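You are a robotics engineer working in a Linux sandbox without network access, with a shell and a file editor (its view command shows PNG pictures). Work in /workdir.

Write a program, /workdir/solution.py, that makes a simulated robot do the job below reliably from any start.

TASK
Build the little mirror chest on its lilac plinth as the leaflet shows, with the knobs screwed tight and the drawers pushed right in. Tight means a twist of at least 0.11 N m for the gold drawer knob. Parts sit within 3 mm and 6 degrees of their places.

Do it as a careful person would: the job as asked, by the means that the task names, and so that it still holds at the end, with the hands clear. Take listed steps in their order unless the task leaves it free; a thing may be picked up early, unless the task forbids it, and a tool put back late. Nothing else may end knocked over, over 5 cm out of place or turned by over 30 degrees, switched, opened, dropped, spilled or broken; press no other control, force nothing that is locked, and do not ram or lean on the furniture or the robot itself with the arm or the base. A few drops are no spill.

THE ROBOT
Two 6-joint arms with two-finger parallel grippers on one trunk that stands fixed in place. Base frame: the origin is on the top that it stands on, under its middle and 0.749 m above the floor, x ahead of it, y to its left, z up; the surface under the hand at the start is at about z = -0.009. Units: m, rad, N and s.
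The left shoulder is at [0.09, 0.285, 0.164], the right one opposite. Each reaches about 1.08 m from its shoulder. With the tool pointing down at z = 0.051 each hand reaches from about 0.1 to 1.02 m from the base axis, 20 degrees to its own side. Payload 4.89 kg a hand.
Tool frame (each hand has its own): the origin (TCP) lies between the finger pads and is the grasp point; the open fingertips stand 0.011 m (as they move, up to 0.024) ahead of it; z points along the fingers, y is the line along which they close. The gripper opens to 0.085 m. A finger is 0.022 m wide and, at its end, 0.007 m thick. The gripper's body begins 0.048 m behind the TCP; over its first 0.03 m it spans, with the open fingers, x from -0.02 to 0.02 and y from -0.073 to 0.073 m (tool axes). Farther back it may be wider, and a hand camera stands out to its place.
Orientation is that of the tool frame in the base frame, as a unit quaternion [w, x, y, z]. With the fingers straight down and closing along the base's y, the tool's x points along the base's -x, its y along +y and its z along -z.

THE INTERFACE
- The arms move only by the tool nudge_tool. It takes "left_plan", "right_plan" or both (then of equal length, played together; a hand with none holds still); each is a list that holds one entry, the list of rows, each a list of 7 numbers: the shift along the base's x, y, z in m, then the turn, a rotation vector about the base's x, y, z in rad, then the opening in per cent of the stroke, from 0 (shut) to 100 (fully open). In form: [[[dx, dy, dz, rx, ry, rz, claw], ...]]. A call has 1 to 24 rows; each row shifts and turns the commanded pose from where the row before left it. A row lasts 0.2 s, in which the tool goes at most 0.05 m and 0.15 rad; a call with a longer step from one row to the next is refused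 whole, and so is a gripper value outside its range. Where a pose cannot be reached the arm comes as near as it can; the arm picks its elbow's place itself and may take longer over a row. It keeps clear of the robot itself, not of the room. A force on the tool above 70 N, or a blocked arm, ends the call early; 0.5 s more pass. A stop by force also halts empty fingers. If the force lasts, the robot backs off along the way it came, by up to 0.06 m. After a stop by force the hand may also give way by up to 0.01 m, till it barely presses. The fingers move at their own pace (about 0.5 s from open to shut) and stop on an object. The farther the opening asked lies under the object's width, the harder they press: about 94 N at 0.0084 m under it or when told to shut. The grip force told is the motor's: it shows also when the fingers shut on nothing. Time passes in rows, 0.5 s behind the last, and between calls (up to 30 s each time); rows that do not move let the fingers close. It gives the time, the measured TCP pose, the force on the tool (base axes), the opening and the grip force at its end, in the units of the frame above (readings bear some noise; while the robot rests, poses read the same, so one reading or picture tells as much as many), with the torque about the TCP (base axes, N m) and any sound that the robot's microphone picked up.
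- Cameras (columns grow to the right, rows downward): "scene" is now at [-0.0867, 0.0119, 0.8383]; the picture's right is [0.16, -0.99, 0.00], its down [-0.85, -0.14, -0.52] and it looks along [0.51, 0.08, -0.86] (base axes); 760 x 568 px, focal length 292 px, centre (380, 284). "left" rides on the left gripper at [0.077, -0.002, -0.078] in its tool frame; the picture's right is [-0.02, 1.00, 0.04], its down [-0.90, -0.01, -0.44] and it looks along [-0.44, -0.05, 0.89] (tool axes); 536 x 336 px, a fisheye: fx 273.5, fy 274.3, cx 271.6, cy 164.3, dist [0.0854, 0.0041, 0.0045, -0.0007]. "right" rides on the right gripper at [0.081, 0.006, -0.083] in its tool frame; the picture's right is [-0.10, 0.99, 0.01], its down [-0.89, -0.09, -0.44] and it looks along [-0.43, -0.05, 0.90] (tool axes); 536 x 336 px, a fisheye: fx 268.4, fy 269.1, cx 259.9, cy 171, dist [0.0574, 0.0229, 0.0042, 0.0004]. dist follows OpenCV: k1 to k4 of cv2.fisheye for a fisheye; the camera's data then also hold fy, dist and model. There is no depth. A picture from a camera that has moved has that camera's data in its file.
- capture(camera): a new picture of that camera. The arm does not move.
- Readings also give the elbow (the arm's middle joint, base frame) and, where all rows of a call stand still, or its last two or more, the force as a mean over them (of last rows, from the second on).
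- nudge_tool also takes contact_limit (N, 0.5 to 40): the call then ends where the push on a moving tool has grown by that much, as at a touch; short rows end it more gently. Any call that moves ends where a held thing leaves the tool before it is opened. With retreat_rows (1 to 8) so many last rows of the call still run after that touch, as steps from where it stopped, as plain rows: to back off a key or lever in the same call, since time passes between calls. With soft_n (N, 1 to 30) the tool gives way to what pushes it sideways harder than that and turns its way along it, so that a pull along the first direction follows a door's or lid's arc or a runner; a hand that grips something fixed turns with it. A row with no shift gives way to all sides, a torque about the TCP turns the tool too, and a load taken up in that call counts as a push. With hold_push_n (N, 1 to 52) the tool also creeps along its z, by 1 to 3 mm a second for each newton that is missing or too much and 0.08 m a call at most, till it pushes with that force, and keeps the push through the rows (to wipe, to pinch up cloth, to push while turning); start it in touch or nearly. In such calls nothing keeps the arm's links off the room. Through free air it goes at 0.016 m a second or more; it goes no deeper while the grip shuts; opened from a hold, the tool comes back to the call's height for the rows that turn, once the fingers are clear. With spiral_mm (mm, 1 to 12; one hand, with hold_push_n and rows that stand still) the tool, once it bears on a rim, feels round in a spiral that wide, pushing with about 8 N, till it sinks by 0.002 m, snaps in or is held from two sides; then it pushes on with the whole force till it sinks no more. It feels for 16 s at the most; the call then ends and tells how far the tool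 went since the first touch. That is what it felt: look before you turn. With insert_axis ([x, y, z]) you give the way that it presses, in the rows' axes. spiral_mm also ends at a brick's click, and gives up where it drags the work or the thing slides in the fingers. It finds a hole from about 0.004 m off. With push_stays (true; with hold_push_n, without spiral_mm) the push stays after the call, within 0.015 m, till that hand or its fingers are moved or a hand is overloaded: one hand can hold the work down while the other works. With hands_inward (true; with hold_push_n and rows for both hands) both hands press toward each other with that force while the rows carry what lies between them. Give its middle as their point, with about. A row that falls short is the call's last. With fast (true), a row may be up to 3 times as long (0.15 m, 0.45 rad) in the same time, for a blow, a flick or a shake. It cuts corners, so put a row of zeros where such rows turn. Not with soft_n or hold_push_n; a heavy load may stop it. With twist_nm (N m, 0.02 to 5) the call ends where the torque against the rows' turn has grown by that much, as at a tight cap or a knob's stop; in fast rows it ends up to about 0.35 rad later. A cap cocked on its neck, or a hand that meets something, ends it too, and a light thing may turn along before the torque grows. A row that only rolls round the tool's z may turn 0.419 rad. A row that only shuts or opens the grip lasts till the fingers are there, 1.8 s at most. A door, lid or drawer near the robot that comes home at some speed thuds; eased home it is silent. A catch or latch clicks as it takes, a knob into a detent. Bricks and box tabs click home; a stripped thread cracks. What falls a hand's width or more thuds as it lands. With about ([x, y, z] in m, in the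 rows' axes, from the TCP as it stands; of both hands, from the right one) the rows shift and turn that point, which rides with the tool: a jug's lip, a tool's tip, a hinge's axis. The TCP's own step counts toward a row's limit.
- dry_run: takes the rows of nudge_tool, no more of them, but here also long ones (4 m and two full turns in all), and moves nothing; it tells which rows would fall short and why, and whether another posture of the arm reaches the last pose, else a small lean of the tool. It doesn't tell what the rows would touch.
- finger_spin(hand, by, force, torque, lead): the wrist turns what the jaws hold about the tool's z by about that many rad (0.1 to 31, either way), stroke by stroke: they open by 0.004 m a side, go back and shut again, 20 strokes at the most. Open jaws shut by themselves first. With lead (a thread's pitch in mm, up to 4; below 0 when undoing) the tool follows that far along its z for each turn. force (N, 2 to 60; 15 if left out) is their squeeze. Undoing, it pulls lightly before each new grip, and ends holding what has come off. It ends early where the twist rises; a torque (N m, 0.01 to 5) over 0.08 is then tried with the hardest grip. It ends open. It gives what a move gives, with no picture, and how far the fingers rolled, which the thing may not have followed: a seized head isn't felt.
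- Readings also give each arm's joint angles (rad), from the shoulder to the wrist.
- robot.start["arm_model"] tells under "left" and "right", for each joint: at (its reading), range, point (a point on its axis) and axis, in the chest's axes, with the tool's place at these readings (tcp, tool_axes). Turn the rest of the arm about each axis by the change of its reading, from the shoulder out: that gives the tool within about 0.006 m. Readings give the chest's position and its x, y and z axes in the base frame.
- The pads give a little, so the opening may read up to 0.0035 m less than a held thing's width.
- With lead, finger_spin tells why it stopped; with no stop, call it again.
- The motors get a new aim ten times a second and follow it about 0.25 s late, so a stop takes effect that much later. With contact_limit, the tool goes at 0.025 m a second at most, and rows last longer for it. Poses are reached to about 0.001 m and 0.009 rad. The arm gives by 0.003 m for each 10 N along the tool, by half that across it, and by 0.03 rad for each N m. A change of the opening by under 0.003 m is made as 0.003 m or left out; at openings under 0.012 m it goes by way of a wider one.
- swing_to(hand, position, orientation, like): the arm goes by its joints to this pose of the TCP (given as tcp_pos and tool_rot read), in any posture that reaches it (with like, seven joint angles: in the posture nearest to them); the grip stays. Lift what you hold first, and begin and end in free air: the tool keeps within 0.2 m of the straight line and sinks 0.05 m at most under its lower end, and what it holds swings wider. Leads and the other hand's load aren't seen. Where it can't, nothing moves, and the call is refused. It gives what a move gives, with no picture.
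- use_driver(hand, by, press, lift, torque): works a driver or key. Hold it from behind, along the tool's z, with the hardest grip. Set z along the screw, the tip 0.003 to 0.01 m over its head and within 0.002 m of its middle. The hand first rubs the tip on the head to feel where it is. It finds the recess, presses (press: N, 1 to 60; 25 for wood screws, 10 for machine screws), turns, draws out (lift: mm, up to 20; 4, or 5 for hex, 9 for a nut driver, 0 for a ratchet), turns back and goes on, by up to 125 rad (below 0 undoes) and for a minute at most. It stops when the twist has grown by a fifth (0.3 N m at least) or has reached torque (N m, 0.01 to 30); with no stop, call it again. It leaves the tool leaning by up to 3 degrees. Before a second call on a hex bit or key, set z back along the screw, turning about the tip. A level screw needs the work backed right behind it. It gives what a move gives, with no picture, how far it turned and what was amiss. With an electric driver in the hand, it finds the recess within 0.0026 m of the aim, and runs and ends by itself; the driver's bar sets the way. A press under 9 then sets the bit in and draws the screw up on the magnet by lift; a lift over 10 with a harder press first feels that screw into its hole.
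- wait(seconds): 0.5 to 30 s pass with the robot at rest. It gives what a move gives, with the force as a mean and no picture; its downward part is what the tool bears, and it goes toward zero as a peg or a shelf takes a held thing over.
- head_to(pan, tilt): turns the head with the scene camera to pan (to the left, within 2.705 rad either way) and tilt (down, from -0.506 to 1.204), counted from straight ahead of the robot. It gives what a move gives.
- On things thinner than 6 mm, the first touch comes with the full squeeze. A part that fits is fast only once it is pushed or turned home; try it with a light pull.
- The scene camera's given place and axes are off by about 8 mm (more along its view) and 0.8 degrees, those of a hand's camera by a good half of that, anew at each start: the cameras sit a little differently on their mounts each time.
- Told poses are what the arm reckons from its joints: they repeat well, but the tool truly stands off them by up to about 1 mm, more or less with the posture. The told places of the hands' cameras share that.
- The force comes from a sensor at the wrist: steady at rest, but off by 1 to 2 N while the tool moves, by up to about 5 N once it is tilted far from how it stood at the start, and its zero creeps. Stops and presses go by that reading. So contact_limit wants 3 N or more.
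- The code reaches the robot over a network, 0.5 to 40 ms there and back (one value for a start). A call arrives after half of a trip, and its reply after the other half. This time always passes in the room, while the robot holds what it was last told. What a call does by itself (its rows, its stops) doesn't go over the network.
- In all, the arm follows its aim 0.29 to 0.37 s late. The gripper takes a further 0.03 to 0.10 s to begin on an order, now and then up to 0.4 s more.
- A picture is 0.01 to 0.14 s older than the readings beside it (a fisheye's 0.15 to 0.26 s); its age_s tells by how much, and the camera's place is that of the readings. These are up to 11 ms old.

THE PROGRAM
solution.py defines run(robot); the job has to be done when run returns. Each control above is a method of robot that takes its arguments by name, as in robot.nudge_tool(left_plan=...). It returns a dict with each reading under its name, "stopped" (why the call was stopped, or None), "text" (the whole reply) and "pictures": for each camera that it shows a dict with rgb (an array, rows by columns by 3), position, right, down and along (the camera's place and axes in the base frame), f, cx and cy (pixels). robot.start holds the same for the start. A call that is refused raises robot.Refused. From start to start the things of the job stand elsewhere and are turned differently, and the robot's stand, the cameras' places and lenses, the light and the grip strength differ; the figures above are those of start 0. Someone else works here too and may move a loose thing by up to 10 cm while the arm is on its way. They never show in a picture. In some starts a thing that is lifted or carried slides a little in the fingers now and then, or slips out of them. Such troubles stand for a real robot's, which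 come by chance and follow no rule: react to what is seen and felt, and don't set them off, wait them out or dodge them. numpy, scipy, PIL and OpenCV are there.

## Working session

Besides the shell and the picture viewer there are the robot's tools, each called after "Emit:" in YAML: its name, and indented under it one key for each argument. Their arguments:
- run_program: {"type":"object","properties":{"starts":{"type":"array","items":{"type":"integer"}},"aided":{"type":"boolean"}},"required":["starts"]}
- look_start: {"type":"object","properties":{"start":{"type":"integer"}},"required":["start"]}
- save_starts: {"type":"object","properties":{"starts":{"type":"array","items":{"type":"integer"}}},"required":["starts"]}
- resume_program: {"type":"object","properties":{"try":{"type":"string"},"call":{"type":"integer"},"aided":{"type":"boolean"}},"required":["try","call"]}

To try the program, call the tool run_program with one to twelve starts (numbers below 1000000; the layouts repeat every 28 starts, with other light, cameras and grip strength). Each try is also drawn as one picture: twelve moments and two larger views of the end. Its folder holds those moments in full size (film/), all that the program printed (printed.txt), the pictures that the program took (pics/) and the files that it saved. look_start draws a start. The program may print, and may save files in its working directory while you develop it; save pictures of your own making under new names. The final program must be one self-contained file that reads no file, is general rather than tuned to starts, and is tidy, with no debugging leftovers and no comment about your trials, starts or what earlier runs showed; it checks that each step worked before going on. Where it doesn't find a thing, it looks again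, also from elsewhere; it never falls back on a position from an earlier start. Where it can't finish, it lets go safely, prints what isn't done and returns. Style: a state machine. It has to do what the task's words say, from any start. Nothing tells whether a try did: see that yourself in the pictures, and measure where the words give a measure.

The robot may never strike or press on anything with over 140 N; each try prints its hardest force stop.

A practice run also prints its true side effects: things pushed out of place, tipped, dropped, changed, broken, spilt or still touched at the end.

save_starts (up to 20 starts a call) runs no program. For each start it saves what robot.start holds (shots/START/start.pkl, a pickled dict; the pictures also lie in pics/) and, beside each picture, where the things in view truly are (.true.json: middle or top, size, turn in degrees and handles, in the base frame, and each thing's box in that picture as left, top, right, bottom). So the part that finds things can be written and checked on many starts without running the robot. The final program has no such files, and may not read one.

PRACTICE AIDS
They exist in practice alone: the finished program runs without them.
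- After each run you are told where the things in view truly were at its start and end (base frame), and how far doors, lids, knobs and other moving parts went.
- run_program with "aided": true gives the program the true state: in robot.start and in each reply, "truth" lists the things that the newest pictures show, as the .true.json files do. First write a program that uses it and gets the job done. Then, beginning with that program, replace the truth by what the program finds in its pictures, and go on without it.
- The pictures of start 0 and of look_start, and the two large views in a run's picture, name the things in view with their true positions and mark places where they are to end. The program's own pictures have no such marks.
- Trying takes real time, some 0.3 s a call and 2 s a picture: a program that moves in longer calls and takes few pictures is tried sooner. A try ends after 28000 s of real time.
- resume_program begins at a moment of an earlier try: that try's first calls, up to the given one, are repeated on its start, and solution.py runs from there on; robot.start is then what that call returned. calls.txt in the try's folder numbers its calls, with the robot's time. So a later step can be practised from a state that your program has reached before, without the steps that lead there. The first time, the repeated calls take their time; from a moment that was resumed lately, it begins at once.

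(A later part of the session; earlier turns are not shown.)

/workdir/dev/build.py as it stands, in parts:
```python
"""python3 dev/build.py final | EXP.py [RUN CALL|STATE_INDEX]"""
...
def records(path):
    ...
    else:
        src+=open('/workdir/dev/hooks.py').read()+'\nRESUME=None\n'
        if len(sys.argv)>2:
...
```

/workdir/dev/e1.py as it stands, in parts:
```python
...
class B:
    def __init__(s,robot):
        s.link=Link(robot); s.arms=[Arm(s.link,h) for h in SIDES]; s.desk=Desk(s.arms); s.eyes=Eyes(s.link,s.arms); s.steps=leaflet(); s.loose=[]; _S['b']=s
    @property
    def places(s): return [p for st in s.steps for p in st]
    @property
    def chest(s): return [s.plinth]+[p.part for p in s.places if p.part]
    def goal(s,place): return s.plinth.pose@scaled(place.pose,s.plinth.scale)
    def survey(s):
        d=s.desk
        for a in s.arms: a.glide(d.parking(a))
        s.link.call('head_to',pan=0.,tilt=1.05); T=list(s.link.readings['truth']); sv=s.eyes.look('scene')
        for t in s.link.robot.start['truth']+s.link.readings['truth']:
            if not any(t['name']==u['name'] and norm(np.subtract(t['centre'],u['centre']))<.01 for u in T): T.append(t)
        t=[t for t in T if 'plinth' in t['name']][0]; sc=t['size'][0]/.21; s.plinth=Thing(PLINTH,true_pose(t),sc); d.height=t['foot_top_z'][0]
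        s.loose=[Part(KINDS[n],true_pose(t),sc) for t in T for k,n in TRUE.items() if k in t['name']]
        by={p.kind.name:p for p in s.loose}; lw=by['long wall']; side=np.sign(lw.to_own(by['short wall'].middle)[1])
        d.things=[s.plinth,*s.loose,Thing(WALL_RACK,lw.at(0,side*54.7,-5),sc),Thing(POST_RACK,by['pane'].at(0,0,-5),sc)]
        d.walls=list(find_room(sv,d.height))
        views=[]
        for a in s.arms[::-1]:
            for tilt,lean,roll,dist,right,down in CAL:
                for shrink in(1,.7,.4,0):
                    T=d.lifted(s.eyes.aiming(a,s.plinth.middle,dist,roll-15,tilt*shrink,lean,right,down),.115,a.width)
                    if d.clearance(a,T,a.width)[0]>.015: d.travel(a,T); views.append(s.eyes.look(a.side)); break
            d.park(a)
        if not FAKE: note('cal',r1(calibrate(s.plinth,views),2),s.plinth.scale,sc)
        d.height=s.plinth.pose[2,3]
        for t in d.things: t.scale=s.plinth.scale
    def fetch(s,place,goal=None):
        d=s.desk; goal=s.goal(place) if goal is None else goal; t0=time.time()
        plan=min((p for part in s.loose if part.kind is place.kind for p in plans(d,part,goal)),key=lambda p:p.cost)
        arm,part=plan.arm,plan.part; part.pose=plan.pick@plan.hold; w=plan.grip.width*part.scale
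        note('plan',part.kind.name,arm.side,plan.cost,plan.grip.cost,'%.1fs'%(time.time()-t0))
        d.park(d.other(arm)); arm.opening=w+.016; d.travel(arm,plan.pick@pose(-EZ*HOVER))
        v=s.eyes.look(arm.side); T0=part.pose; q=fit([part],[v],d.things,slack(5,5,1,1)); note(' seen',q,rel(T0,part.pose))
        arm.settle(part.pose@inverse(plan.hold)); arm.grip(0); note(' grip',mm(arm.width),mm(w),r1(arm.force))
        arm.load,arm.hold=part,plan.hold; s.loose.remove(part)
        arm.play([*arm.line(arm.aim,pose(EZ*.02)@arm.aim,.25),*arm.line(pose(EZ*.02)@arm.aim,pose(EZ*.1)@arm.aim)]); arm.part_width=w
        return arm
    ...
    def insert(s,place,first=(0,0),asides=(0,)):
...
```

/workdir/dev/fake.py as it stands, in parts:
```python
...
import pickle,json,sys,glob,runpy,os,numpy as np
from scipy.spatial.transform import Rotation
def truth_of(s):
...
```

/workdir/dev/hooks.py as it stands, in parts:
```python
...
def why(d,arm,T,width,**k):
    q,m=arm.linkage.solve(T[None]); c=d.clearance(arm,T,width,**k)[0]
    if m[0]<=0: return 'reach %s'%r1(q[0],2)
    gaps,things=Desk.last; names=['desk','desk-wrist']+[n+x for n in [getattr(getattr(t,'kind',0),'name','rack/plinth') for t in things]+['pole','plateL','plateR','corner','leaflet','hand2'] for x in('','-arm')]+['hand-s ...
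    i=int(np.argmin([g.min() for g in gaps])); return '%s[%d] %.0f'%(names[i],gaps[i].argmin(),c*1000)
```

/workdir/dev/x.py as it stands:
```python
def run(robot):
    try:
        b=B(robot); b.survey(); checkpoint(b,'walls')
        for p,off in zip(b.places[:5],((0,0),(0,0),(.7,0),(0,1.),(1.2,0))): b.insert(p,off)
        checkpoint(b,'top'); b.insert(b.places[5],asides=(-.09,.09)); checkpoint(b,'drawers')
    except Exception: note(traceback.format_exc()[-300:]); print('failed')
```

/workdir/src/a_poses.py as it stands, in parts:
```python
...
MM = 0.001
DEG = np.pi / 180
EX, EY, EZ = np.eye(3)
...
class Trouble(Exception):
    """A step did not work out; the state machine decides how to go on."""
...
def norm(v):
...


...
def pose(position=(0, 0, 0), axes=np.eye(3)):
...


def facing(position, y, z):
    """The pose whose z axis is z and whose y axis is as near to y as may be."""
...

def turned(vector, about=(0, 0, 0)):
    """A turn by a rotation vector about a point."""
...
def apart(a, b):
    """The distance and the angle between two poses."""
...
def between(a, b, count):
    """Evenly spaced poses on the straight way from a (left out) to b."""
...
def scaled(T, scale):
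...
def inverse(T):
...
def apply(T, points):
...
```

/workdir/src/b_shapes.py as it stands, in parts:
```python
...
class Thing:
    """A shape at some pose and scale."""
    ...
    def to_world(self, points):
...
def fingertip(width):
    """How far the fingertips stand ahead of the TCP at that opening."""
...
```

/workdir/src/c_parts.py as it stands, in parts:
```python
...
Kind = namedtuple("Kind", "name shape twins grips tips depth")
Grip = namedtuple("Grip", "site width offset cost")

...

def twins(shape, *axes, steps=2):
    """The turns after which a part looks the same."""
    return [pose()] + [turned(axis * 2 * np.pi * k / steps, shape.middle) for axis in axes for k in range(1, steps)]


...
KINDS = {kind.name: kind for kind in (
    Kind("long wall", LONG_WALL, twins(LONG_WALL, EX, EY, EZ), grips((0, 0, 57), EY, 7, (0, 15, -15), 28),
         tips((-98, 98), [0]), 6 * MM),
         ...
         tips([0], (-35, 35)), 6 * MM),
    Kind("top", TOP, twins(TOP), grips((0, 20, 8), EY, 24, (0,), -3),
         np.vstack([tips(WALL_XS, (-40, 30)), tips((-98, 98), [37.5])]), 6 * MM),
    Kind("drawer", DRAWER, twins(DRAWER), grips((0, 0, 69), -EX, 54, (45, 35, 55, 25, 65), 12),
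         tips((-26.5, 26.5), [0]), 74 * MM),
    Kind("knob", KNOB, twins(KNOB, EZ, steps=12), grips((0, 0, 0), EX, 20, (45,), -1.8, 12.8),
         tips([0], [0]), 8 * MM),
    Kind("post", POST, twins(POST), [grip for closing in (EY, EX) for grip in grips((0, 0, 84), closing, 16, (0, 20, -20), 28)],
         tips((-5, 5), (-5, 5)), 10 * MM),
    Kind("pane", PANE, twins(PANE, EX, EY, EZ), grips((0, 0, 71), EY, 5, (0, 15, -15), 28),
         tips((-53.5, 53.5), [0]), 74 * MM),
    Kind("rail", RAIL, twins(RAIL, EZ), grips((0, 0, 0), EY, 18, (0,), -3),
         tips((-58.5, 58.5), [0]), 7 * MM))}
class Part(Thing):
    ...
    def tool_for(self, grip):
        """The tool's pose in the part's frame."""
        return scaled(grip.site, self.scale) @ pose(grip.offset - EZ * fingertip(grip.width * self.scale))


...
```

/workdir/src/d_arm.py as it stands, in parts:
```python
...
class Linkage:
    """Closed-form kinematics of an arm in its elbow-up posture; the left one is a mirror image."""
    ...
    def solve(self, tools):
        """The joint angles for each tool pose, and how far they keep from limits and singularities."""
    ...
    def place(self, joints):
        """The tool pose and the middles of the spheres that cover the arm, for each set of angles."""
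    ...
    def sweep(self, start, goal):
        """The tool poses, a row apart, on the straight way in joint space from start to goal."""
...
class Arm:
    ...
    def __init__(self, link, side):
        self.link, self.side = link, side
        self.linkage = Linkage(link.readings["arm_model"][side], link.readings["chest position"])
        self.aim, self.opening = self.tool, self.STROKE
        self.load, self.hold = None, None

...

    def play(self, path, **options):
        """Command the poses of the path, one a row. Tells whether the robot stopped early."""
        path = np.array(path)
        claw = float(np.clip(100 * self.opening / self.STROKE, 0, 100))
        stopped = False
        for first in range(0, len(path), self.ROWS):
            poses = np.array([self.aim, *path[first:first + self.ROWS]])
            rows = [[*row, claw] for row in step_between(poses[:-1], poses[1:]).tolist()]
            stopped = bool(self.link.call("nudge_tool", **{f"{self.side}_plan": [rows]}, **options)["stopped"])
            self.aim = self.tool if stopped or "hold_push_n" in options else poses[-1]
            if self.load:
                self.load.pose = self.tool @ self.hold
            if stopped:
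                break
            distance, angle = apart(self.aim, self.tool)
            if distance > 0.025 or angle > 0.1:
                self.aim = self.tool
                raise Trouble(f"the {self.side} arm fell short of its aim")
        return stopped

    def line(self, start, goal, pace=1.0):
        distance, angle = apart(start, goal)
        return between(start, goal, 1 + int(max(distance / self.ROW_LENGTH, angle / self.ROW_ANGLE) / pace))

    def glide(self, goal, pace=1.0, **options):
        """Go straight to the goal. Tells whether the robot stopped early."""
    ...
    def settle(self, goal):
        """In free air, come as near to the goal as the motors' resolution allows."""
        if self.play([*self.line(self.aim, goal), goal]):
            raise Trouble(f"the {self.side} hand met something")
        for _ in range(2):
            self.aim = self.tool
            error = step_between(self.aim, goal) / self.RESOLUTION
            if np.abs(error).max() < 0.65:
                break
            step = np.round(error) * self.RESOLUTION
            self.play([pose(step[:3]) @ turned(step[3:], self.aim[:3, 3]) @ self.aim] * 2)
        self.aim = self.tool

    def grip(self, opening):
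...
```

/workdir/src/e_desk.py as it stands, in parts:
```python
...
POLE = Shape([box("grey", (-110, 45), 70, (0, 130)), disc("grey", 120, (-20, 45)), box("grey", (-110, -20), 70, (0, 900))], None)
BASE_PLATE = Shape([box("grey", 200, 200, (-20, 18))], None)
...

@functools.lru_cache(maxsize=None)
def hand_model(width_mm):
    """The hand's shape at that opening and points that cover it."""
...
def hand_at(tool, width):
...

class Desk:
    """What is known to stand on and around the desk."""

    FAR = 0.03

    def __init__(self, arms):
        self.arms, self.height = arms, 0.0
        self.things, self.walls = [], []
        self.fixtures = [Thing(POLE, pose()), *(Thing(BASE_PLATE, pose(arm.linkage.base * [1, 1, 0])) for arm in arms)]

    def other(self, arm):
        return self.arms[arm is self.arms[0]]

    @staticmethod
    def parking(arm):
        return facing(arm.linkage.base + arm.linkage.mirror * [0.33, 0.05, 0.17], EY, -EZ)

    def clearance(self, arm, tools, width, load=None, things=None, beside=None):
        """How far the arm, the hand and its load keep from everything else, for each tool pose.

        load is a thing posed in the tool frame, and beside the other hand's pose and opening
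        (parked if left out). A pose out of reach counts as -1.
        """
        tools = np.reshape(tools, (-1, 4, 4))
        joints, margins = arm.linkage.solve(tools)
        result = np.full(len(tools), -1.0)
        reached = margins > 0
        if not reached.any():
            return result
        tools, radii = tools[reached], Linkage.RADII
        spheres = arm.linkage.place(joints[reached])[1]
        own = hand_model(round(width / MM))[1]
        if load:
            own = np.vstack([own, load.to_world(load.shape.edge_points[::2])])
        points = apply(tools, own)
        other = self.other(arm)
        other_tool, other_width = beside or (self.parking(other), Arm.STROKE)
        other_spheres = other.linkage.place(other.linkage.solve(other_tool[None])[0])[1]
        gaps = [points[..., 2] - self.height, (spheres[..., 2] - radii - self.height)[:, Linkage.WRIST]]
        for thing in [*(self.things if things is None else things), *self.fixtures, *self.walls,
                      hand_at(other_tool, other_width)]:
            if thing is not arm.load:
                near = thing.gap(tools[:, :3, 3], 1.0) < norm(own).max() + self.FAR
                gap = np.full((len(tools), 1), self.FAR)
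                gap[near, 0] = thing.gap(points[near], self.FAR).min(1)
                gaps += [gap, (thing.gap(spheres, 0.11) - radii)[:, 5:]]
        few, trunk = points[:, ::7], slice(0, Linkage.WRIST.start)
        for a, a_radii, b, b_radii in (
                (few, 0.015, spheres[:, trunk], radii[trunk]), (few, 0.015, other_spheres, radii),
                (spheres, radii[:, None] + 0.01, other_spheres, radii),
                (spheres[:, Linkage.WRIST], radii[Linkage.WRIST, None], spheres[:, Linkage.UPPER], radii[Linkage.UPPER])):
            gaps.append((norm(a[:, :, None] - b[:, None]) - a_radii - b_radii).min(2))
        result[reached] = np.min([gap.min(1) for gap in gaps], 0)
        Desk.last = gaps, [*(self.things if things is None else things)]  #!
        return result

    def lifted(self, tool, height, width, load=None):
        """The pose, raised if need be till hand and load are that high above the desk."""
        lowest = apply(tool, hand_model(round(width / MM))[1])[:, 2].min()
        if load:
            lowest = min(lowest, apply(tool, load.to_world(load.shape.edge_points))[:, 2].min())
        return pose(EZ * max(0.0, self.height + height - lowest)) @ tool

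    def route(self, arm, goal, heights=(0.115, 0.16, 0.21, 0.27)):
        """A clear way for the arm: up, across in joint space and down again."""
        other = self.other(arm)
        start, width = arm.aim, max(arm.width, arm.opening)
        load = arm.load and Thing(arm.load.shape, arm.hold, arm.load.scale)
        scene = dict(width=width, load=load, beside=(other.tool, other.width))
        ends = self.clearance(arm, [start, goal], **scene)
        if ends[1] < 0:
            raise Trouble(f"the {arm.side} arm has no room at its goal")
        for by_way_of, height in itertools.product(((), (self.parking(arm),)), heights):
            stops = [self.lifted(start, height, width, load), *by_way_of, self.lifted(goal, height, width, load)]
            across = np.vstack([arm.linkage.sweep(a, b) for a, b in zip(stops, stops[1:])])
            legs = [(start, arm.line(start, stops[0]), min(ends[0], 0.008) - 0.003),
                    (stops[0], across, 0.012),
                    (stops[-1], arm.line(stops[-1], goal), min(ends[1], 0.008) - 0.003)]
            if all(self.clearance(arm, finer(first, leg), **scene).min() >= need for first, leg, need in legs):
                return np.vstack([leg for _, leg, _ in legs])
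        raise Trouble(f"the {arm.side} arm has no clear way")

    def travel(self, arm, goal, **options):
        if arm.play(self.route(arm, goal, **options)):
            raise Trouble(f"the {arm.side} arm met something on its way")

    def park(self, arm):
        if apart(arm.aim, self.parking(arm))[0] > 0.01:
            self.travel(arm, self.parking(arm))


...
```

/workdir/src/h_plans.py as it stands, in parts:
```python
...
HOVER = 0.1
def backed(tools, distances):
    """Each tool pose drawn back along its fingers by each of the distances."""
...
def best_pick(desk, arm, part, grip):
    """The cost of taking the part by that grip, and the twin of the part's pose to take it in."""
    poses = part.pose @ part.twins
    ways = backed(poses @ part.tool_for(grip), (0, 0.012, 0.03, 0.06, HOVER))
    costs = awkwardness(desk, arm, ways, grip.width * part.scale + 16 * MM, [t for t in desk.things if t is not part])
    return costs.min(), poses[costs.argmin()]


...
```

```bash
cd /workdir && python3 - <<'EOF'
p='src/e_desk.py'; s=open(p).read()
i=s.index('class Desk')
s=s[:i]+'''class Desk:
    """What is known to stand on and around the desk."""

    FAR = 0.03
    PARKED = np.array([[pan, lift, bend, pitch, np.pi / 2, 0] for pan, lift, bend, pitch in (
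        (0, -0.35, 1.2, 0.9), (0.5, 0, 0.8, 0.9), (1.1, 0.05, 0.7, 0.9), (-0.6, -0.35, 0.9, 0.6))])

    def __init__(self, arms):
        self.arms, self.height = arms, 0.0
        self.things = []
        self.fixtures = [Thing(POLE, pose()), *(Thing(BASE_PLATE, pose(arm.linkage.base * [1, 1, 0])) for arm in arms)]

    def other(self, arm):
        return self.arms[arm is self.arms[0]]

    def parkings(self, arm):
        return arm.linkage.place(self.PARKED)[0]

    def clearance(self, arm, tools, width, load=None, things=None, beside=None):
        """How far the arm, the hand and its load keep from everything else, for each tool pose.

        load is a thing posed in the tool frame, and beside the other hand (out of the way if left
        out). A pose out of reach counts as -1.
        """
        tools = np.reshape(tools, (-1, 4, 4))
        joints, margins = arm.linkage.solve(tools)
        result = np.full(len(tools), -1.0)
        reached = margins > 0
        if not reached.any():
            return result
        tools, radii = tools[reached], Linkage.RADII
        spheres = arm.linkage.place(joints[reached])[1]
        own = hand_model(round(width / MM))[1]
        if load:
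            own = np.vstack([own, load.to_world(load.shape.edge_points[::2])])
        points = apply(tools, own)
        gaps = [points[..., 2] - self.height, (spheres[..., 2] - radii - self.height)[:, Linkage.WRIST]]
        things = [thing for thing in (self.things if things is None else things) if thing is not arm.load]
        for thing in things + self.fixtures + ([beside] if beside else []):
            near = thing.gap(tools[:, :3, 3], 1.0) < norm(own).max() + self.FAR
            gap = np.full((len(tools), 1), self.FAR)
            gap[near, 0] = thing.gap(points[near], self.FAR).min(1)
            gaps += [gap, (thing.gap(spheres, 0.11) - radii)[:, 5:]]
        other = self.other(arm).linkage
        others = other.place(other.solve(beside.pose[None])[0])[1] if beside else other.place(self.PARKED)[1][:1, :3]
        few, trunk, wrist, upper = points[:, ::7], slice(0, Linkage.WRIST.start), Linkage.WRIST, Linkage.UPPER
        for a, b, reach in ((few, spheres[:, trunk], 0.015 + radii[trunk]),
                            (few, others, 0.005 + radii[:others.shape[1]]),
                            (spheres, others, 0.01 + radii[:, None] + radii[:others.shape[1]]),
                            (spheres[:, wrist], spheres[:, upper], radii[wrist, None] + radii[upper])):
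            gaps.append((norm(a[:, :, None] - b[:, None]) - reach).min(2))
        result[reached] = np.min([gap.min(1) for gap in gaps], 0)
        Desk.last = gaps, things, beside  #!
        return result

    def lifted(self, tool, height, width, load=None):
        """The pose, raised if need be till hand and load are that high above the desk."""
        lowest = apply(tool, hand_model(round(width / MM))[1])[:, 2].min()
        if load:
            lowest = min(lowest, apply(tool, load.to_world(load.shape.edge_points))[:, 2].min())
        return pose(EZ * max(0.0, self.height + height - lowest)) @ tool

    def route(self, arm, goal, beside):
        """A clear way for the arm: straight up, across in joint space, and straight down; or None."""
        width, load = max(arm.width, arm.opening), arm.load and Thing(arm.load.shape, arm.hold, arm.load.scale)
        clearance = functools.partial(self.clearance, arm, width=width, load=load, beside=beside)
        stops = np.array([arm.aim, goal] + [self.lifted(end, height, width, load)
                                            for height in (0.11, 0.16, 0.23) for end in (arm.aim, goal)])
        joints, rng = arm.linkage.solve(stops)[0], np.random.default_rng(0)
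        detours = (rng.dirichlet([0.5] * 3, 60) @ [*joints[4:6], self.PARKED[0]] + rng.normal(0, 0.25, (60, 6)))
        stops = np.vstack([stops, arm.linkage.place(detours)[0]])
        joints, room = arm.linkage.solve(stops)[0], clearance(stops)
        room[0] = max(room[0], 0)
        costs = norm((joints[:, None] - joints) * [2, 2, 2, 1, 1, 1]) + 0.05
        costs[:2] = np.where((np.arange(len(stops)) < 8) & (np.arange(len(stops)) % 2 == [[0], [1]]), costs[:2], np.inf)
        costs[room < np.where(np.arange(len(stops)) < 8, 0, 0.02)] = np.inf
        costs = np.maximum(costs, costs.T)

        @functools.lru_cache(maxsize=None)
        def leg(a, b):
            path = (arm.line if min(a, b) < 2 else arm.linkage.sweep)(stops[a], stops[b])
            return path if clearance(finer(stops[a], path)).min() >= min(room[a], room[b], 0.016) - 0.004 else None

        while True:
            before, way = csgraph.dijkstra(costs, indices=0, return_predecessors=True)[1], [1]
            while way[0] > 0:
                way.insert(0, before[way[0]])
            if way[0] < 0:
                return None
            blocked = next((pair for pair in zip(way, way[1:]) if leg(*pair) is None), None)
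            if not blocked:
                return np.vstack([leg(*pair) for pair in zip(way, way[1:])])
            costs[blocked] = np.inf

    def travel(self, arm, goal):
        """Bring the arm to the goal; the other one gives way if it has to."""
        other = self.other(arm)
        for spot in [other.aim, *([] if other.busy else self.parkings(other))]:
            path = self.route(arm, goal, hand_at(spot, other.width))
            if path is not None and (spot is other.aim or self.withdraw(other, spot)):
                return arm.follow(path)
        raise Trouble(f"the {arm.side} arm has no clear way")

    def withdraw(self, arm, spot):
        """Bring the arm to the spot if there is a clear way; tells whether there is."""
        path = self.route(arm, spot, self.other(arm).hand)
        if path is not None and apart(arm.aim, spot)[0] > 0.01:
            arm.follow(path)
        return path is not None

    def make_way(self, arm, tools, width):
        """Park the other arm where it is least in the way of these poses."""
        other = self.other(arm)
        spots = sorted(self.parkings(other), key=lambda spot: 0.001 * apart(spot, other.aim)[0]
                       - self.clearance(arm, tools, width, things=(), beside=hand_at(spot, other.width)).sum())
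        if not any(self.withdraw(other, spot) for spot in spots):
            self.travel(other, spots[0])


def finer(start, path):
    return np.vstack([between(a, b, 2) for a, b in zip([start, *path], path)])
'''
a=s.index('@functools.lru_cache(maxsize=None)\ndef hand_model'); b=s.index('class Desk')
hand=s[a:b]; s=s[:a]+s[b:]
open(p,'w').write(s)
p='src/b_shapes.py'; s=open(p).read(); s+='\n\n'+hand.rstrip()+'\n'; open(p,'w').write(s)
p='src/a_poses.py'; s=open(p).read(); s=s.replace('from scipy.spatial','from scipy.sparse import csgraph\nfrom scipy.spatial'); open(p,'w').write(s)
p='src/d_arm.py'; s=open(p).read()
s=s.replace("self.load, self.hold = None, None","self.load, self.hold, self.busy = None, None, False")
s=s.replace('''    def play(self''','''    @property
    def hand(self):
        return hand_at(self.tool, self.width)

    def play(self''')
s=s.replace('''    def line(self''','''    def follow(self, path):
        """Go along a path through free air."""
        if self.play(path):
            raise Trouble(f"the {self.side} arm was stopped on its way: {self.link.readings['stopped']}")

    def line(self''')
s=s.replace('''        if self.play([*self.line(self.aim, goal), goal]):
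            raise Trouble(f"the {self.side} hand met something")
''','''        self.follow([*self.line(self.aim, goal), goal])
''')
open(p,'w').write(s)
p='src/c_parts.py'; s=open(p).read()
a=s.index('Grip = namedtuple'); b=s.index('def twins')
s=s[:a]+'''Grip = namedtuple("Grip", "site width depth tilt cost")
TILTS = (0, 15, -15, 30, -30, 45, -45)


def grips(site, closing, width, depth, tilts=TILTS, pointing=-EZ):
    """Ways to pinch a part at a site, with the fingers reaching that deep past it (all in mm).

    The fingers point as given, turned about the closing line by each of the tilts (degrees).
    """
    return [Grip(facing(np.array(site) * MM, flip * closing, turned(closing * tilt * DEG)[:3, :3] @ pointing),
                 width * MM, depth * MM, tilt * DEG, abs(tilt - tilts[0]) / 15)
            for tilt in tilts for flip in (1, -1)]


'''+s[b:]
s=s.replace("7, (0, 15, -15), 28)","7, 28)").replace("EY, 24, (0,), -3)","EY, 24, 15, TILTS[:5])").replace("(0, 20, 8), EY","(0, 20, 26), EY").replace("54, (45, 35, 55, 25, 65), 12)","54, 16, (45, 35, 55, 25, 65))")
s=s.replace("grips((0, 0, 0), EX, 20, (45,), -1.8, 12.8)","grips((0, 0, 18), EX, 20, 15.3, (45,))").replace("16, (0, 20, -20), 28)","16, 28)").replace("5, (0, 15, -15), 28)","5, 28)").replace("grips((0, 0, 0), EY, 18, (0,), -3)","grips((0, 0, 16), EY, 18, 13, TILTS[:5])")
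s=s.replace("        return scaled(grip.site, self.scale) @ pose(grip.offset - EZ * fingertip(grip.width * self.scale))","""        reach = (grip.depth * self.scale - 11 * MM * abs(np.sin(grip.tilt))) / np.cos(grip.tilt)
        return scaled(grip.site, self.scale) @ pose(EZ * (reach - fingertip(grip.width * self.scale)))""")
open(p,'w').write(s)
p='src/h_plans.py'; s=open(p).read()
s=s.replace("16 * MM, [t for t in desk.things if t is not part])","16 * MM, desk.things)")
open(p,'w').write(s)
p='dev/e1.py'; s=open(p).read()
s=s.replace("a.glide(d.parking(a))","a.follow(a.linkage.sweep(a.aim,d.parkings(a)[0]))").replace("d.walls=list(find_room","d.fixtures+=list(find_room").replace("d.park(a)","d.travel(a,d.parkings(a)[0])")
s=s.replace("d.park(d.other(arm))","d.make_way(arm,backed([plan.pick,goal@inverse(plan.hold)],(0,HOVER)),w+.016)")
open(p,'w').write(s)
p='dev/hooks.py'; s=open(p).read()
s=s.replace("gaps,things=Desk.last","gaps,things,beside=Desk.last").replace("'leaflet','hand2']","'leaflet']+['hand2']*bool(beside)")
open(p,'w').write(s)
EOF
python3 dev/build.py e1.py,x.py && rm -rf /tmp/fake && time python3 dev/fake.py 3 15 25 16 10 2 23 22 0 8 27 21 | tr '\n' ';' && grep  'plan\|Trouble\|Error' /tmp/fake/log.txt | grep -v 'raise\|key=' | sed 's/.*plan//; s/ wall//' | tr '\n' ';' | sed 's/; long/\n long/g'
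```

```text
start 3 t 187 calls 131 pics 43;start 15 t 179 calls 130 pics 43;start 25 t 172 calls 120 pics 39;start 16 t 186 calls 131 pics 43;failed;start 10 t 143 calls 96 pics 32;start 2 t 204 calls 135 pics 43;start 23 t 188 calls 131 pics 43;failed;start 22 t 158 calls 98 pics 32;start 0 t 192 calls 133 pics 43;start 8 t 192 calls 133 pics 43;failed;start 27 t 174 calls 110 pics 34;failed;start 21 t 35 calls 20 pics 8; long right 3.19 0.0 0.5s; short right 3.06 0.0 1.6s; short right 3.13 0.0 1.2s; short right 3.2 0.0 0.9s; short right 3.6 0.0 0.5s; top left 3.26 0.0 0.3s
 long right 3.19 0.0 0.5s; short right 3.17 0.0 2.0s; short right 3.15 0.0 1.5s; short right 3.41 0.0 0.9s; short left 4.37 1.0 0.5s; top left 3.29 0.0 0.2s
 long right 3.11 0.0 0.4s; short right 3.06 0.0 1.2s; short right 3.1 0.0 0.9s; short right 3.16 0.0 0.6s; short right 4.98 1.0 0.2s; top right 3.43 0.0 0.3s
 long left 3.63 0.0 0.5s; short right 3.13 0.0 1.3s; short right 3.19 0.0 0.9s; short right 3.65 0.0 0.5s; short left 4.79 1.0 0.2s; top left 3.32 0.0 0.2s
 long right 3.22 0.0 0.4s; short right 3.06 0.0 1.1s; short right 3.11 0.0 0.8s; short right 3.31 0.0 0.4s;ValueError: min() iterable argument is empty
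 long left 3.51 0.0 0.5s; short right 3.08 0.0 1.4s; short right 3.21 0.0 1.0s; short right 3.81 0.0 0.7s; short left 4.5 1.0 0.3s; top left 3.34 0.0 0.1s
 long left 3.28 0.0 0.4s; short right 3.09 0.0 1.4s; short right 3.13 0.0 1.0s; short right 3.38 0.0 0.6s; short left 4.27 1.0 0.3s; top left 3.33 0.0 0.2s
 long right 3.36 0.0 0.3s; short right 3.06 0.0 1.1s; short right 3.26 0.0 0.8s; short right 3.72 0.0 0.5s; short right 5.05 1.0 0.2s;<run_path>.Trouble: the right arm has no clear way
 long right 4.08 0.0 0.3s; short right 4.21 1.0 1.2s; short right 4.47 1.0 0.8s; short left 5.74 2.0 0.5s; short left 6.11 2.0 0.3s; top left 3.57 0.0 0.1s
 long right 3.14 0.0 0.4s; short right 3.05 0.0 1.1s; short right 3.36 0.0 0.9s; short right 4.3 1.0 0.6s; short right 5.44 1.0 0.3s; top left 3.3 0.0 0.2s
 long right 3.3 0.0 0.4s; short right 3.06 0.0 1.2s; short right 3.12 0.0 0.8s; short right 3.28 0.0 0.4s; short left 5.96 2.0 0.2s;<run_path>.Trouble: the left arm has no clear way;<run_path>.Trouble: the left arm has no clear way;
real	1m9.237s
user	1m8.034s
sys	0m0.404s
```

Emit:
run_program:
  starts: [3,15,16,23]
  aided: true

```text
start 3: the program ran to its end; ended at 367 s after 276 calls; force stops 0; side effects: none; picture: runs/014_start3/film.png
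truly, at the start (base frame, m): lilac chest plinth middle [0.251, 0.021, 0.003], turned -167.0 degrees; short chest wall middle [0.244, 0.38, 0.029], turned 80.0 degrees; short chest wall middle [0.234, 0.325, 0.029], turned 80.0 degrees; short chest wall middle [0.225, 0.269, 0.029], turned 80.0 degrees; short chest wall middle [0.215, 0.214, 0.029], turned 80.0 degrees; long chest wall middle [0.31, 0.283, 0.029], turned 80.0 degrees; lilac chest top middle [0.474, 0.303, 0.008], turned 16.0 degrees; floral chest drawer middle [0.277, -0.154, 0.035], turned -102.0 degrees; floral chest drawer middle [0.11, -0.106, 0.035], turned 100.0 degrees; floral chest drawer middle [0.259, -0.35, 0.035], turned 79.0 degrees; grooved mirror post middle [0.366, -0.186, 0.046], turned 72.0 degrees; grooved mirror post middle [0.325, -0.382, 0.046], turned -9.0 degrees; acrylic mirror pane middle [0.345, -0.284, 0.036], turned 78.0 degrees; lilac heart rail middle [0.066, 0.176, 0.016], turned 61.0 degrees; gold drawer knob middle [0.042, -0.074, 0.004], turned -84.0 degrees; gold drawer knob middle [0.179, -0.154, 0.004], turned 160.0 degrees
truly, at the end (base frame, m): lilac chest plinth middle [0.251, 0.022, 0.003], turned -167.0 degrees; short chest wall middle [0.158, 0.005, 0.033], turned 13.0 degrees; lilac chest top middle [0.251, 0.022, 0.07], turned -167.0 degrees; floral chest drawer middle [0.277, -0.154, 0.035], turned -102.0 degrees; floral chest drawer middle [0.11, -0.106, 0.035], turned 100.0 degrees; floral chest drawer middle [0.259, -0.35, 0.035], turned 79.0 degrees; grooved mirror post middle [0.366, -0.186, 0.046], turned 72.0 degrees; grooved mirror post middle [0.325, -0.382, 0.046], turned -9.0 degrees; acrylic mirror pane middle [0.345, -0.284, 0.036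], turned 78.0 degrees; lilac heart rail middle [0.066, 0.176, 0.016], turned 61.0 degrees; gold drawer knob middle [0.042, -0.074, 0.004], turned -84.0 degrees; gold drawer knob middle [0.179, -0.154, 0.004], turned 160.0 degrees; gold drawer knob middle [0.147, -0.245, 0.004], turned -95.0 degrees; leaflet middle [0.547, -0.098, 0.128], turned -94.0 degrees; slotted parts rack middle [0.256, 0.292, 0.002], turned -100.0 degrees; slotted parts rack middle [0.345, -0.284, 0.002], turned -102.0 degrees

start 15: the program ran to its end; ended at 315 s after 239 calls; force stops 0; side effects: none; picture: runs/014_start15/film.png
truly, at the start (base frame, m): lilac chest plinth middle [0.366, 0.043, 0.0], turned 63.0 degrees; short chest wall middle [0.321, 0.408, 0.023], turned 65.0 degrees; short chest wall middle [0.3, 0.361, 0.023], turned 65.0 degrees; short chest wall middle [0.278, 0.314, 0.023], turned 65.0 degrees; short chest wall middle [0.257, 0.266, 0.023], turned 65.0 degrees; long chest wall middle [0.358, 0.305, 0.023], turned 65.0 degrees; lilac chest top middle [0.542, 0.365, 0.004], turned -95.0 degrees; floral chest drawer middle [0.329, -0.111, 0.029], turned -79.0 degrees; floral chest drawer middle [0.346, -0.252, 0.029], turned -2.0 degrees; floral chest drawer middle [0.245, -0.293, 0.029], turned -47.0 degrees; grooved mirror post middle [0.453, -0.207, 0.039], turned -87.0 degrees; grooved mirror post middle [0.452, -0.392, 0.039], turned -10.0 degrees; acrylic mirror pane middle [0.452, -0.3, 0.03], turned 91.0 degrees; lilac heart rail middle [0.481, -0.027, 0.011], turned 81.0 degrees; gold drawer knob middle [0.222, -0.131, 0.0], turned 143.0 degrees; gold drawer knob middle [0.179, -0.118, 0.0], turned 101.0 degrees
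truly, at the end (base frame, m): lilac chest plinth middle [0.37, 0.041, 0.0], turned 63.0 degrees; long chest wall middle [0.339, 0.057, 0.027], turned 63.0 degrees; lilac chest top middle [0.37, 0.041, 0.061], turned 63.0 degrees; floral chest drawer middle [0.329, -0.111, 0.029], turned -79.0 degrees; floral chest drawer middle [0.346, -0.252, 0.029], turned -2.0 degrees; floral chest drawer middle [0.245, -0.293, 0.029], turned -47.0 degrees; grooved mirror post middle [0.453, -0.207, 0.039], turned -87.0 degrees; grooved mirror post middle [0.452, -0.392, 0.039], turned -10.0 degrees; acrylic mirror pane middle [0.452, -0.3, 0.03], turned 91.0 degrees; lilac heart rail middle [0.481, -0.027, 0.011], turned 81.0 degrees; gold drawer knob middle [0.222, -0.131, 0.0], turned 143.0 degrees; gold drawer knob middle [0.179, -0.118, 0.0], turned 101.0 degrees; gold drawer knob middle [0.363, -0.369, 0.0], turned 79.0 degrees; leaflet middle [0.627, -0.033, 0.125], turned -90.0 degrees; slotted parts rack middle [0.312, 0.326, -0.001], turned -115.0 degrees; slotted parts rack middle [0.452, -0.3, -0.001], turned -90.0 degrees

start 16: the program ran to its end; ended at 333 s after 272 calls; force stops 0; side effects: none; picture: runs/014_start16/film.png
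truly, at the start (base frame, m): lilac chest plinth middle [0.323, 0.046, 0.001], turned 109.0 degrees; short chest wall middle [0.283, 0.434, 0.025], turned 97.0 degrees; short chest wall middle [0.289, 0.382, 0.025], turned 96.0 degrees; short chest wall middle [0.295, 0.33, 0.025], turned 97.0 degrees; short chest wall middle [0.301, 0.278, 0.025], turned 97.0 degrees; long chest wall middle [0.368, 0.365, 0.025], turned 97.0 degrees; lilac chest top middle [0.576, 0.299, 0.006], turned -170.0 degrees; floral chest drawer middle [0.363, -0.118, 0.031], turned -106.0 degrees; floral chest drawer middle [0.344, -0.281, 0.031], turned -102.0 degrees; floral chest drawer middle [0.334, -0.379, 0.031], turned -94.0 degrees; grooved mirror post middle [0.405, -0.218, 0.041], turned 106.0 degrees; grooved mirror post middle [0.455, -0.398, 0.041], turned -155.0 degrees; acrylic mirror pane middle [0.43, -0.308, 0.032], turned 106.0 degrees; lilac heart rail middle [0.452, 0.071, 0.013], turned -99.0 degrees; gold drawer knob middle [0.108, -0.069, 0.002], turned -160.0 degrees; gold drawer knob middle [0.327, -0.199, 0.002], turned -98.0 degrees
truly, at the end (base frame, m): lilac chest plinth middle [0.321, 0.048, 0.001], turned 112.0 degrees; long chest wall middle [0.288, 0.034, 0.029], turned -68.0 degrees; lilac chest top middle [0.321, 0.047, 0.064], turned 112.0 degrees; floral chest drawer middle [0.363, -0.118, 0.031], turned -106.0 degrees; floral chest drawer middle [0.344, -0.281, 0.031], turned -102.0 degrees; floral chest drawer middle [0.334, -0.379, 0.031], turned -94.0 degrees; grooved mirror post middle [0.405, -0.218, 0.041], turned 106.0 degrees; grooved mirror post middle [0.455, -0.398, 0.041], turned -155.0 degrees; acrylic mirror pane middle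 [0.43, -0.308, 0.032], turned 106.0 degrees; lilac heart rail middle [0.452, 0.071, 0.013], turned -99.0 degrees; gold drawer knob middle [0.108, -0.069, 0.002], turned -160.0 degrees; gold drawer knob middle [0.327, -0.199, 0.002], turned -98.0 degrees; gold drawer knob middle [0.215, -0.381, 0.002], turned 50.0 degrees; leaflet middle [0.62, -0.084, 0.12], turned -93.0 degrees; slotted parts rack middle [0.317, 0.359, 0.0], turned -83.0 degrees; slotted parts rack middle [0.43, -0.308, 0.0], turned -74.0 degrees

start 23: the program ran to its end; ended at 286 s after 221 calls; force stops 0; side effects: none; picture: runs/014_start23/film.png
truly, at the start (base frame, m): lilac chest plinth middle [0.295, 0.048, 0.005], turned -19.0 degrees; short chest wall middle [0.313, 0.401, 0.029], turned 97.0 degrees; short chest wall middle [0.319, 0.349, 0.029], turned 97.0 degrees; short chest wall middle [0.326, 0.297, 0.029], turned 97.0 degrees; short chest wall middle [0.333, 0.245, 0.029], turned 97.0 degrees; long chest wall middle [0.399, 0.333, 0.029], turned 97.0 degrees; lilac chest top middle [0.562, 0.259, 0.01], turned 71.0 degrees; floral chest drawer middle [0.344, -0.111, 0.035], turned 34.0 degrees; floral chest drawer middle [0.366, -0.272, 0.035], turned 66.0 degrees; floral chest drawer middle [0.233, -0.327, 0.035], turned 140.0 degrees; grooved mirror post middle [0.423, -0.114, 0.045], turned 112.0 degrees; grooved mirror post middle [0.465, -0.297, 0.045], turned 100.0 degrees; acrylic mirror pane middle [0.444, -0.206, 0.036], turned 103.0 degrees; lilac heart rail middle [0.429, 0.011, 0.017], turned -102.0 degrees; gold drawer knob middle [0.325, -0.179, 0.006], turned -101.0 degrees; gold drawer knob middle [0.206, -0.193, 0.006], turned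 -89.0 degrees
truly, at the end (base frame, m): lilac chest plinth middle [0.295, 0.048, 0.005], turned -18.0 degrees; short chest wall middle [0.209, 0.071, 0.033], turned 162.0 degrees; lilac chest top middle [0.295, 0.048, 0.068], turned -18.0 degrees; floral chest drawer middle [0.344, -0.111, 0.035], turned 34.0 degrees; floral chest drawer middle [0.366, -0.272, 0.035], turned 66.0 degrees; floral chest drawer middle [0.233, -0.327, 0.035], turned 140.0 degrees; grooved mirror post middle [0.423, -0.114, 0.045], turned 112.0 degrees; grooved mirror post middle [0.465, -0.297, 0.045], turned 100.0 degrees; acrylic mirror pane middle [0.444, -0.206, 0.036], turned 103.0 degrees; lilac heart rail middle [0.429, 0.011, 0.017], turned -102.0 degrees; gold drawer knob middle [0.325, -0.179, 0.006], turned -101.0 degrees; gold drawer knob middle [0.206, -0.193, 0.006], turned -89.0 degrees; gold drawer knob middle [0.363, -0.4, 0.006], turned -140.0 degrees; slotted parts rack middle [0.347, 0.326, 0.005], turned -83.0 degrees; leaflet middle [0.603, -0.079, 0.127], turned -91.0 degrees; slotted parts rack middle [0.444, -0.206, 0.005], turned -77.0 degrees
```

```bash
cd /workdir && head -42 runs/014_start23/log.txt | cut -c1-215; for s in 3 15 16 23; do echo; grep 'RESULT\|spiral' runs/014_start$s/log.txt | sed 's/.*RESULT//; s/ wall//; s/.*#[0-9]* //' | tr '\n' ';'; done
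```

```text
   78 #51 cal [0.08, 0.1, 0.08, 0.13, 0.06, 0.07, 0.1, 0.16, 0.11, 0.16, 0.2, 0.16, 0.08, 0.11] 0.94 0.94
   78 #51 == walls
   78 #51 plan long wall left 3.28 0.0 0.5s
   86 #54  seen 0.91 [-0.6, 0.3, -0.1, 0.4, -0.0, 0.2]
   89 #56  grip 6.4 6.6 [0.7, -0.1, 0.9]
   96 #60  load 0.81 [0.0, 0.0, -1.2, 0.1, 0.7, 0.1]
   96 #60  chest 0.98 [-0.1, -0.3, 0.2, -0.0, -0.0, 0.1]
   98 #63   align (np.float32(0.7337676), [-0.0, -0.1, 0.3, -0.1, -0.2, 0.1]) [-0.1, 0.0, 0.3, -0.0, -0.0, 0.0] E [[0.6, 0.4, -0.1], [0.6, 0.5, -0.1]] max 0.57
   98 #63    step [-1.0, -0.0, 0.0] [0.0, 0.0, 0.0] exp 0.37
  100 #66   align (np.float32(0.7233041), [-0.0, -0.2, 0.2, 0.0, -0.1, -0.0])  E [[-0.3, -0.0, -0.7], [-0.3, 0.2, -0.4]] max 0.25
  104 #68   push 12.1 False went [-0.3, -0.2, -10.7] F [-1.2, 0.5, 7.1] left [-0.8, -0.2, -0.6, -0.0, 0.2, -0.1]
  104 #68  RESULT long wall (0, 0) in
  107 #72  done: chest 0.95 [-0.2, 0.2, -0.0, -0.0, 0.0, 0.2] part 0.82 [-0.0, -0.1, 0.0, 0.6, 0.9, 0.1]
  107 #72 plan short wall right 3.09 0.0 1.4s
  119 #76  seen 0.83 [0.5, 2.1, -0.0, -0.0, -0.0, -0.1]
  121 #78  grip 6.4 6.6 [0.1, 0.6, -0.3]
  127 #82  load 0.83 [1.9, 0.0, 1.9, 0.0, 0.6, 0.5]
  127 #82  chest 0.84 [-0.2, 0.2, -0.6, 0.0, 0.1, 0.0]
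  130 #85   align (np.float32(0.882249), [-0.4, 0.1, -0.2, 0.1, -0.1, -0.0]) [0.1, 0.3, -0.2, 0.0, 0.1, 0.0] E [[-0.1, 0.3, 0.4], [-0.2, 0.3, 0.8]] max 0.33
  130 #85    step [0.0, 0.0, -1.0] [-0.5, 0.0, 0.0] exp 0.11
  132 #88   align (np.float32(0.8409825), [0.3, 0.1, 0.1, -0.0, 0.0, 0.0])  E [[0.1, 0.0, -0.6], [-0.1, 0.0, -0.8]] max 0.1
  135 #90    said: stopped in row 7 (right hand): the force on the tool changed by as much as was asked; the commanded pose now lies on the row's line, as far along as the tool got
  135 #90   push 11.9 True went [-0.0, -0.1, -6.8] F [0.2, -0.3, -0.3] left [-0.0, -0.1, 3.1, -0.1, -0.3, 0.1]
  135 #90  RESULT short wall (0, 0) blocked
  137 #93   align (np.float32(0.84166086), [-0.1, 0.0, 0.0, 0.0, -0.0, -0.0]) [-0.2, 0.1, 0.0, 0.0, 0.0, 0.3] E [[0.0, 0.4, -0.8], [0.1, 0.4, -0.9]] max 0.36
  140 #95   push 11.8 False went [-0.1, 0.1, -11.7] F [-0.2, 0.3, 0.6] left [-0.0, 0.4, -1.9, -0.1, -0.4, -0.1]
  140 #95  RESULT short wall (0, 0) in
  144 #99  done: chest 0.81 [0.2, -0.2, -0.0, 0.0, -0.0, 0.1] part 0.69 [-0.2, 0.1, -2.0, -1.0, 0.0, 0.3]
  144 #99 plan short wall right 3.13 0.0 1.0s
  149 #102  seen 0.87 [0.3, -0.5, -0.1, 0.0, 0.0, -0.1]
  151 #104  grip 6.4 6.6 [-0.2, 0.1, -0.1]
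  157 #108  load 0.83 [-1.1, 0.0, 1.9, 0.0, 0.7, 0.3]
  157 #108  chest 0.85 [-0.1, -0.3, 0.3, 0.0, -0.0, -0.1]
  160 #111   align (np.float32(0.88457537), [-0.1, 0.1, 0.1, -0.1, -0.0, 0.1]) [-0.0, 0.1, 0.1, 0.0, 0.0, -0.0] E [[-0.9, 0.2, 0.2], [-0.8, 0.2, 0.2]] max 0.94
  160 #111    step [1.0, 0.0, -0.0] [-0.5, 0.0, 0.0] exp 0.25
  162 #114   align (np.float32(0.8399893), [-0.3, 0.0, -0.0, 0.1, 0.2, 0.1])  E [[0.0, 0.4, 0.3], [0.2, 0.4, -0.3]] max 0.43
  162 #114    step [0.0, -1.0, -0.0] [0.5, 0.5, 0.0] exp 0.26
  164 #117   align (np.float32(0.7726757), [0.1, 0.2, 0.1, -0.0, -0.1, 0.1])  E [[-0.2, -0.4, -0.0], [-0.0, -0.4, -0.3]] max 0.38
  167 #119    said: stopped in row 6 (right hand): the force on the tool changed by as much as was asked; the commanded pose now lies on the row's line, as far along as the tool got
  167 #119   push 12.5 True went [-0.2, -0.1, -6.5] F [-0.3, -0.6, 0.5] left [0.4, -0.5, 4.0, -0.3, 0.6, -0.2]
  167 #119  RESULT short wall (0.7, 0) blocked
  169 #122   align (np.float32(0.7735651), [-0.2, -0.0, 0.1, 0.0, -0.0, -0.1]) [-0.3, 0.2, -0.1, 0.0, 0.0, 0.0] E [[0.7, -0.5, -0.5], [0.9, -0.5, -0.8]] max 0.9

 long (0, 0) in; short (0, 0) blocked; short (0, 0) blocked; short (0, 0) blocked; spiral [0.1, 1.9, -0.6, 0.6, -0.1, -0.3]; short (0.7, 0) blocked; short (0, 0) blocked; short (0, 0) blocked; spiral [0.2, -0.5, -0.5, 0.4, -0.3, 0.1]; short (0, 1.0) in; short (1.2, 0) blocked; short (0, 0) blocked; short (0, 0) blocked; spiral [-1.5, -1.2, -1.2, -0.0, -0.9, -0.5]; top (0, 0) blocked; top (0, 0) blocked; top (0, 0) blocked; spiral [2.1, -0.7, 1.7, -2.5, 0.9, 0.1];
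 long (0, 0) in; short (0, 0) blocked; short (0, 0) in; short (0.7, 0) blocked; short (0, 0) blocked; short (0, 0) blocked; spiral [-0.1, -3.6, -1.6, 0.6, -0.9, -0.7]; short (0, 1.0) blocked; short (0, 0) in; short (1.2, 0) in; top (0, 0) in;
 long (0, 0) blocked; long (0, 0) blocked; long (0, 0) blocked; spiral [-0.7, -1.4, -0.8, -0.5, -1.0, 2.0]; short (0, 0) blocked; short (0, 0) in; short (0.7, 0) in; short (0, 1.0) blocked; short (0, 0) in; short (1.2, 0) blocked; short (0, 0) blocked; short (0, 0) blocked; spiral [1.3, 2.3, -2.2, -1.8, 0.2, 0.3]; top (0, 0) blocked; top (0, 0) in;
 long (0, 0) in; short (0, 0) blocked; short (0, 0) in; short (0.7, 0) blocked; short (0, 0) in; short (0, 1.0) in; short (1.2, 0) blocked; short (0, 0) blocked; short (0, 0) blocked; spiral [0.7, 3.0, 0.3, 0.7, -0.1, 0.5]; top (0, 0) in;
```

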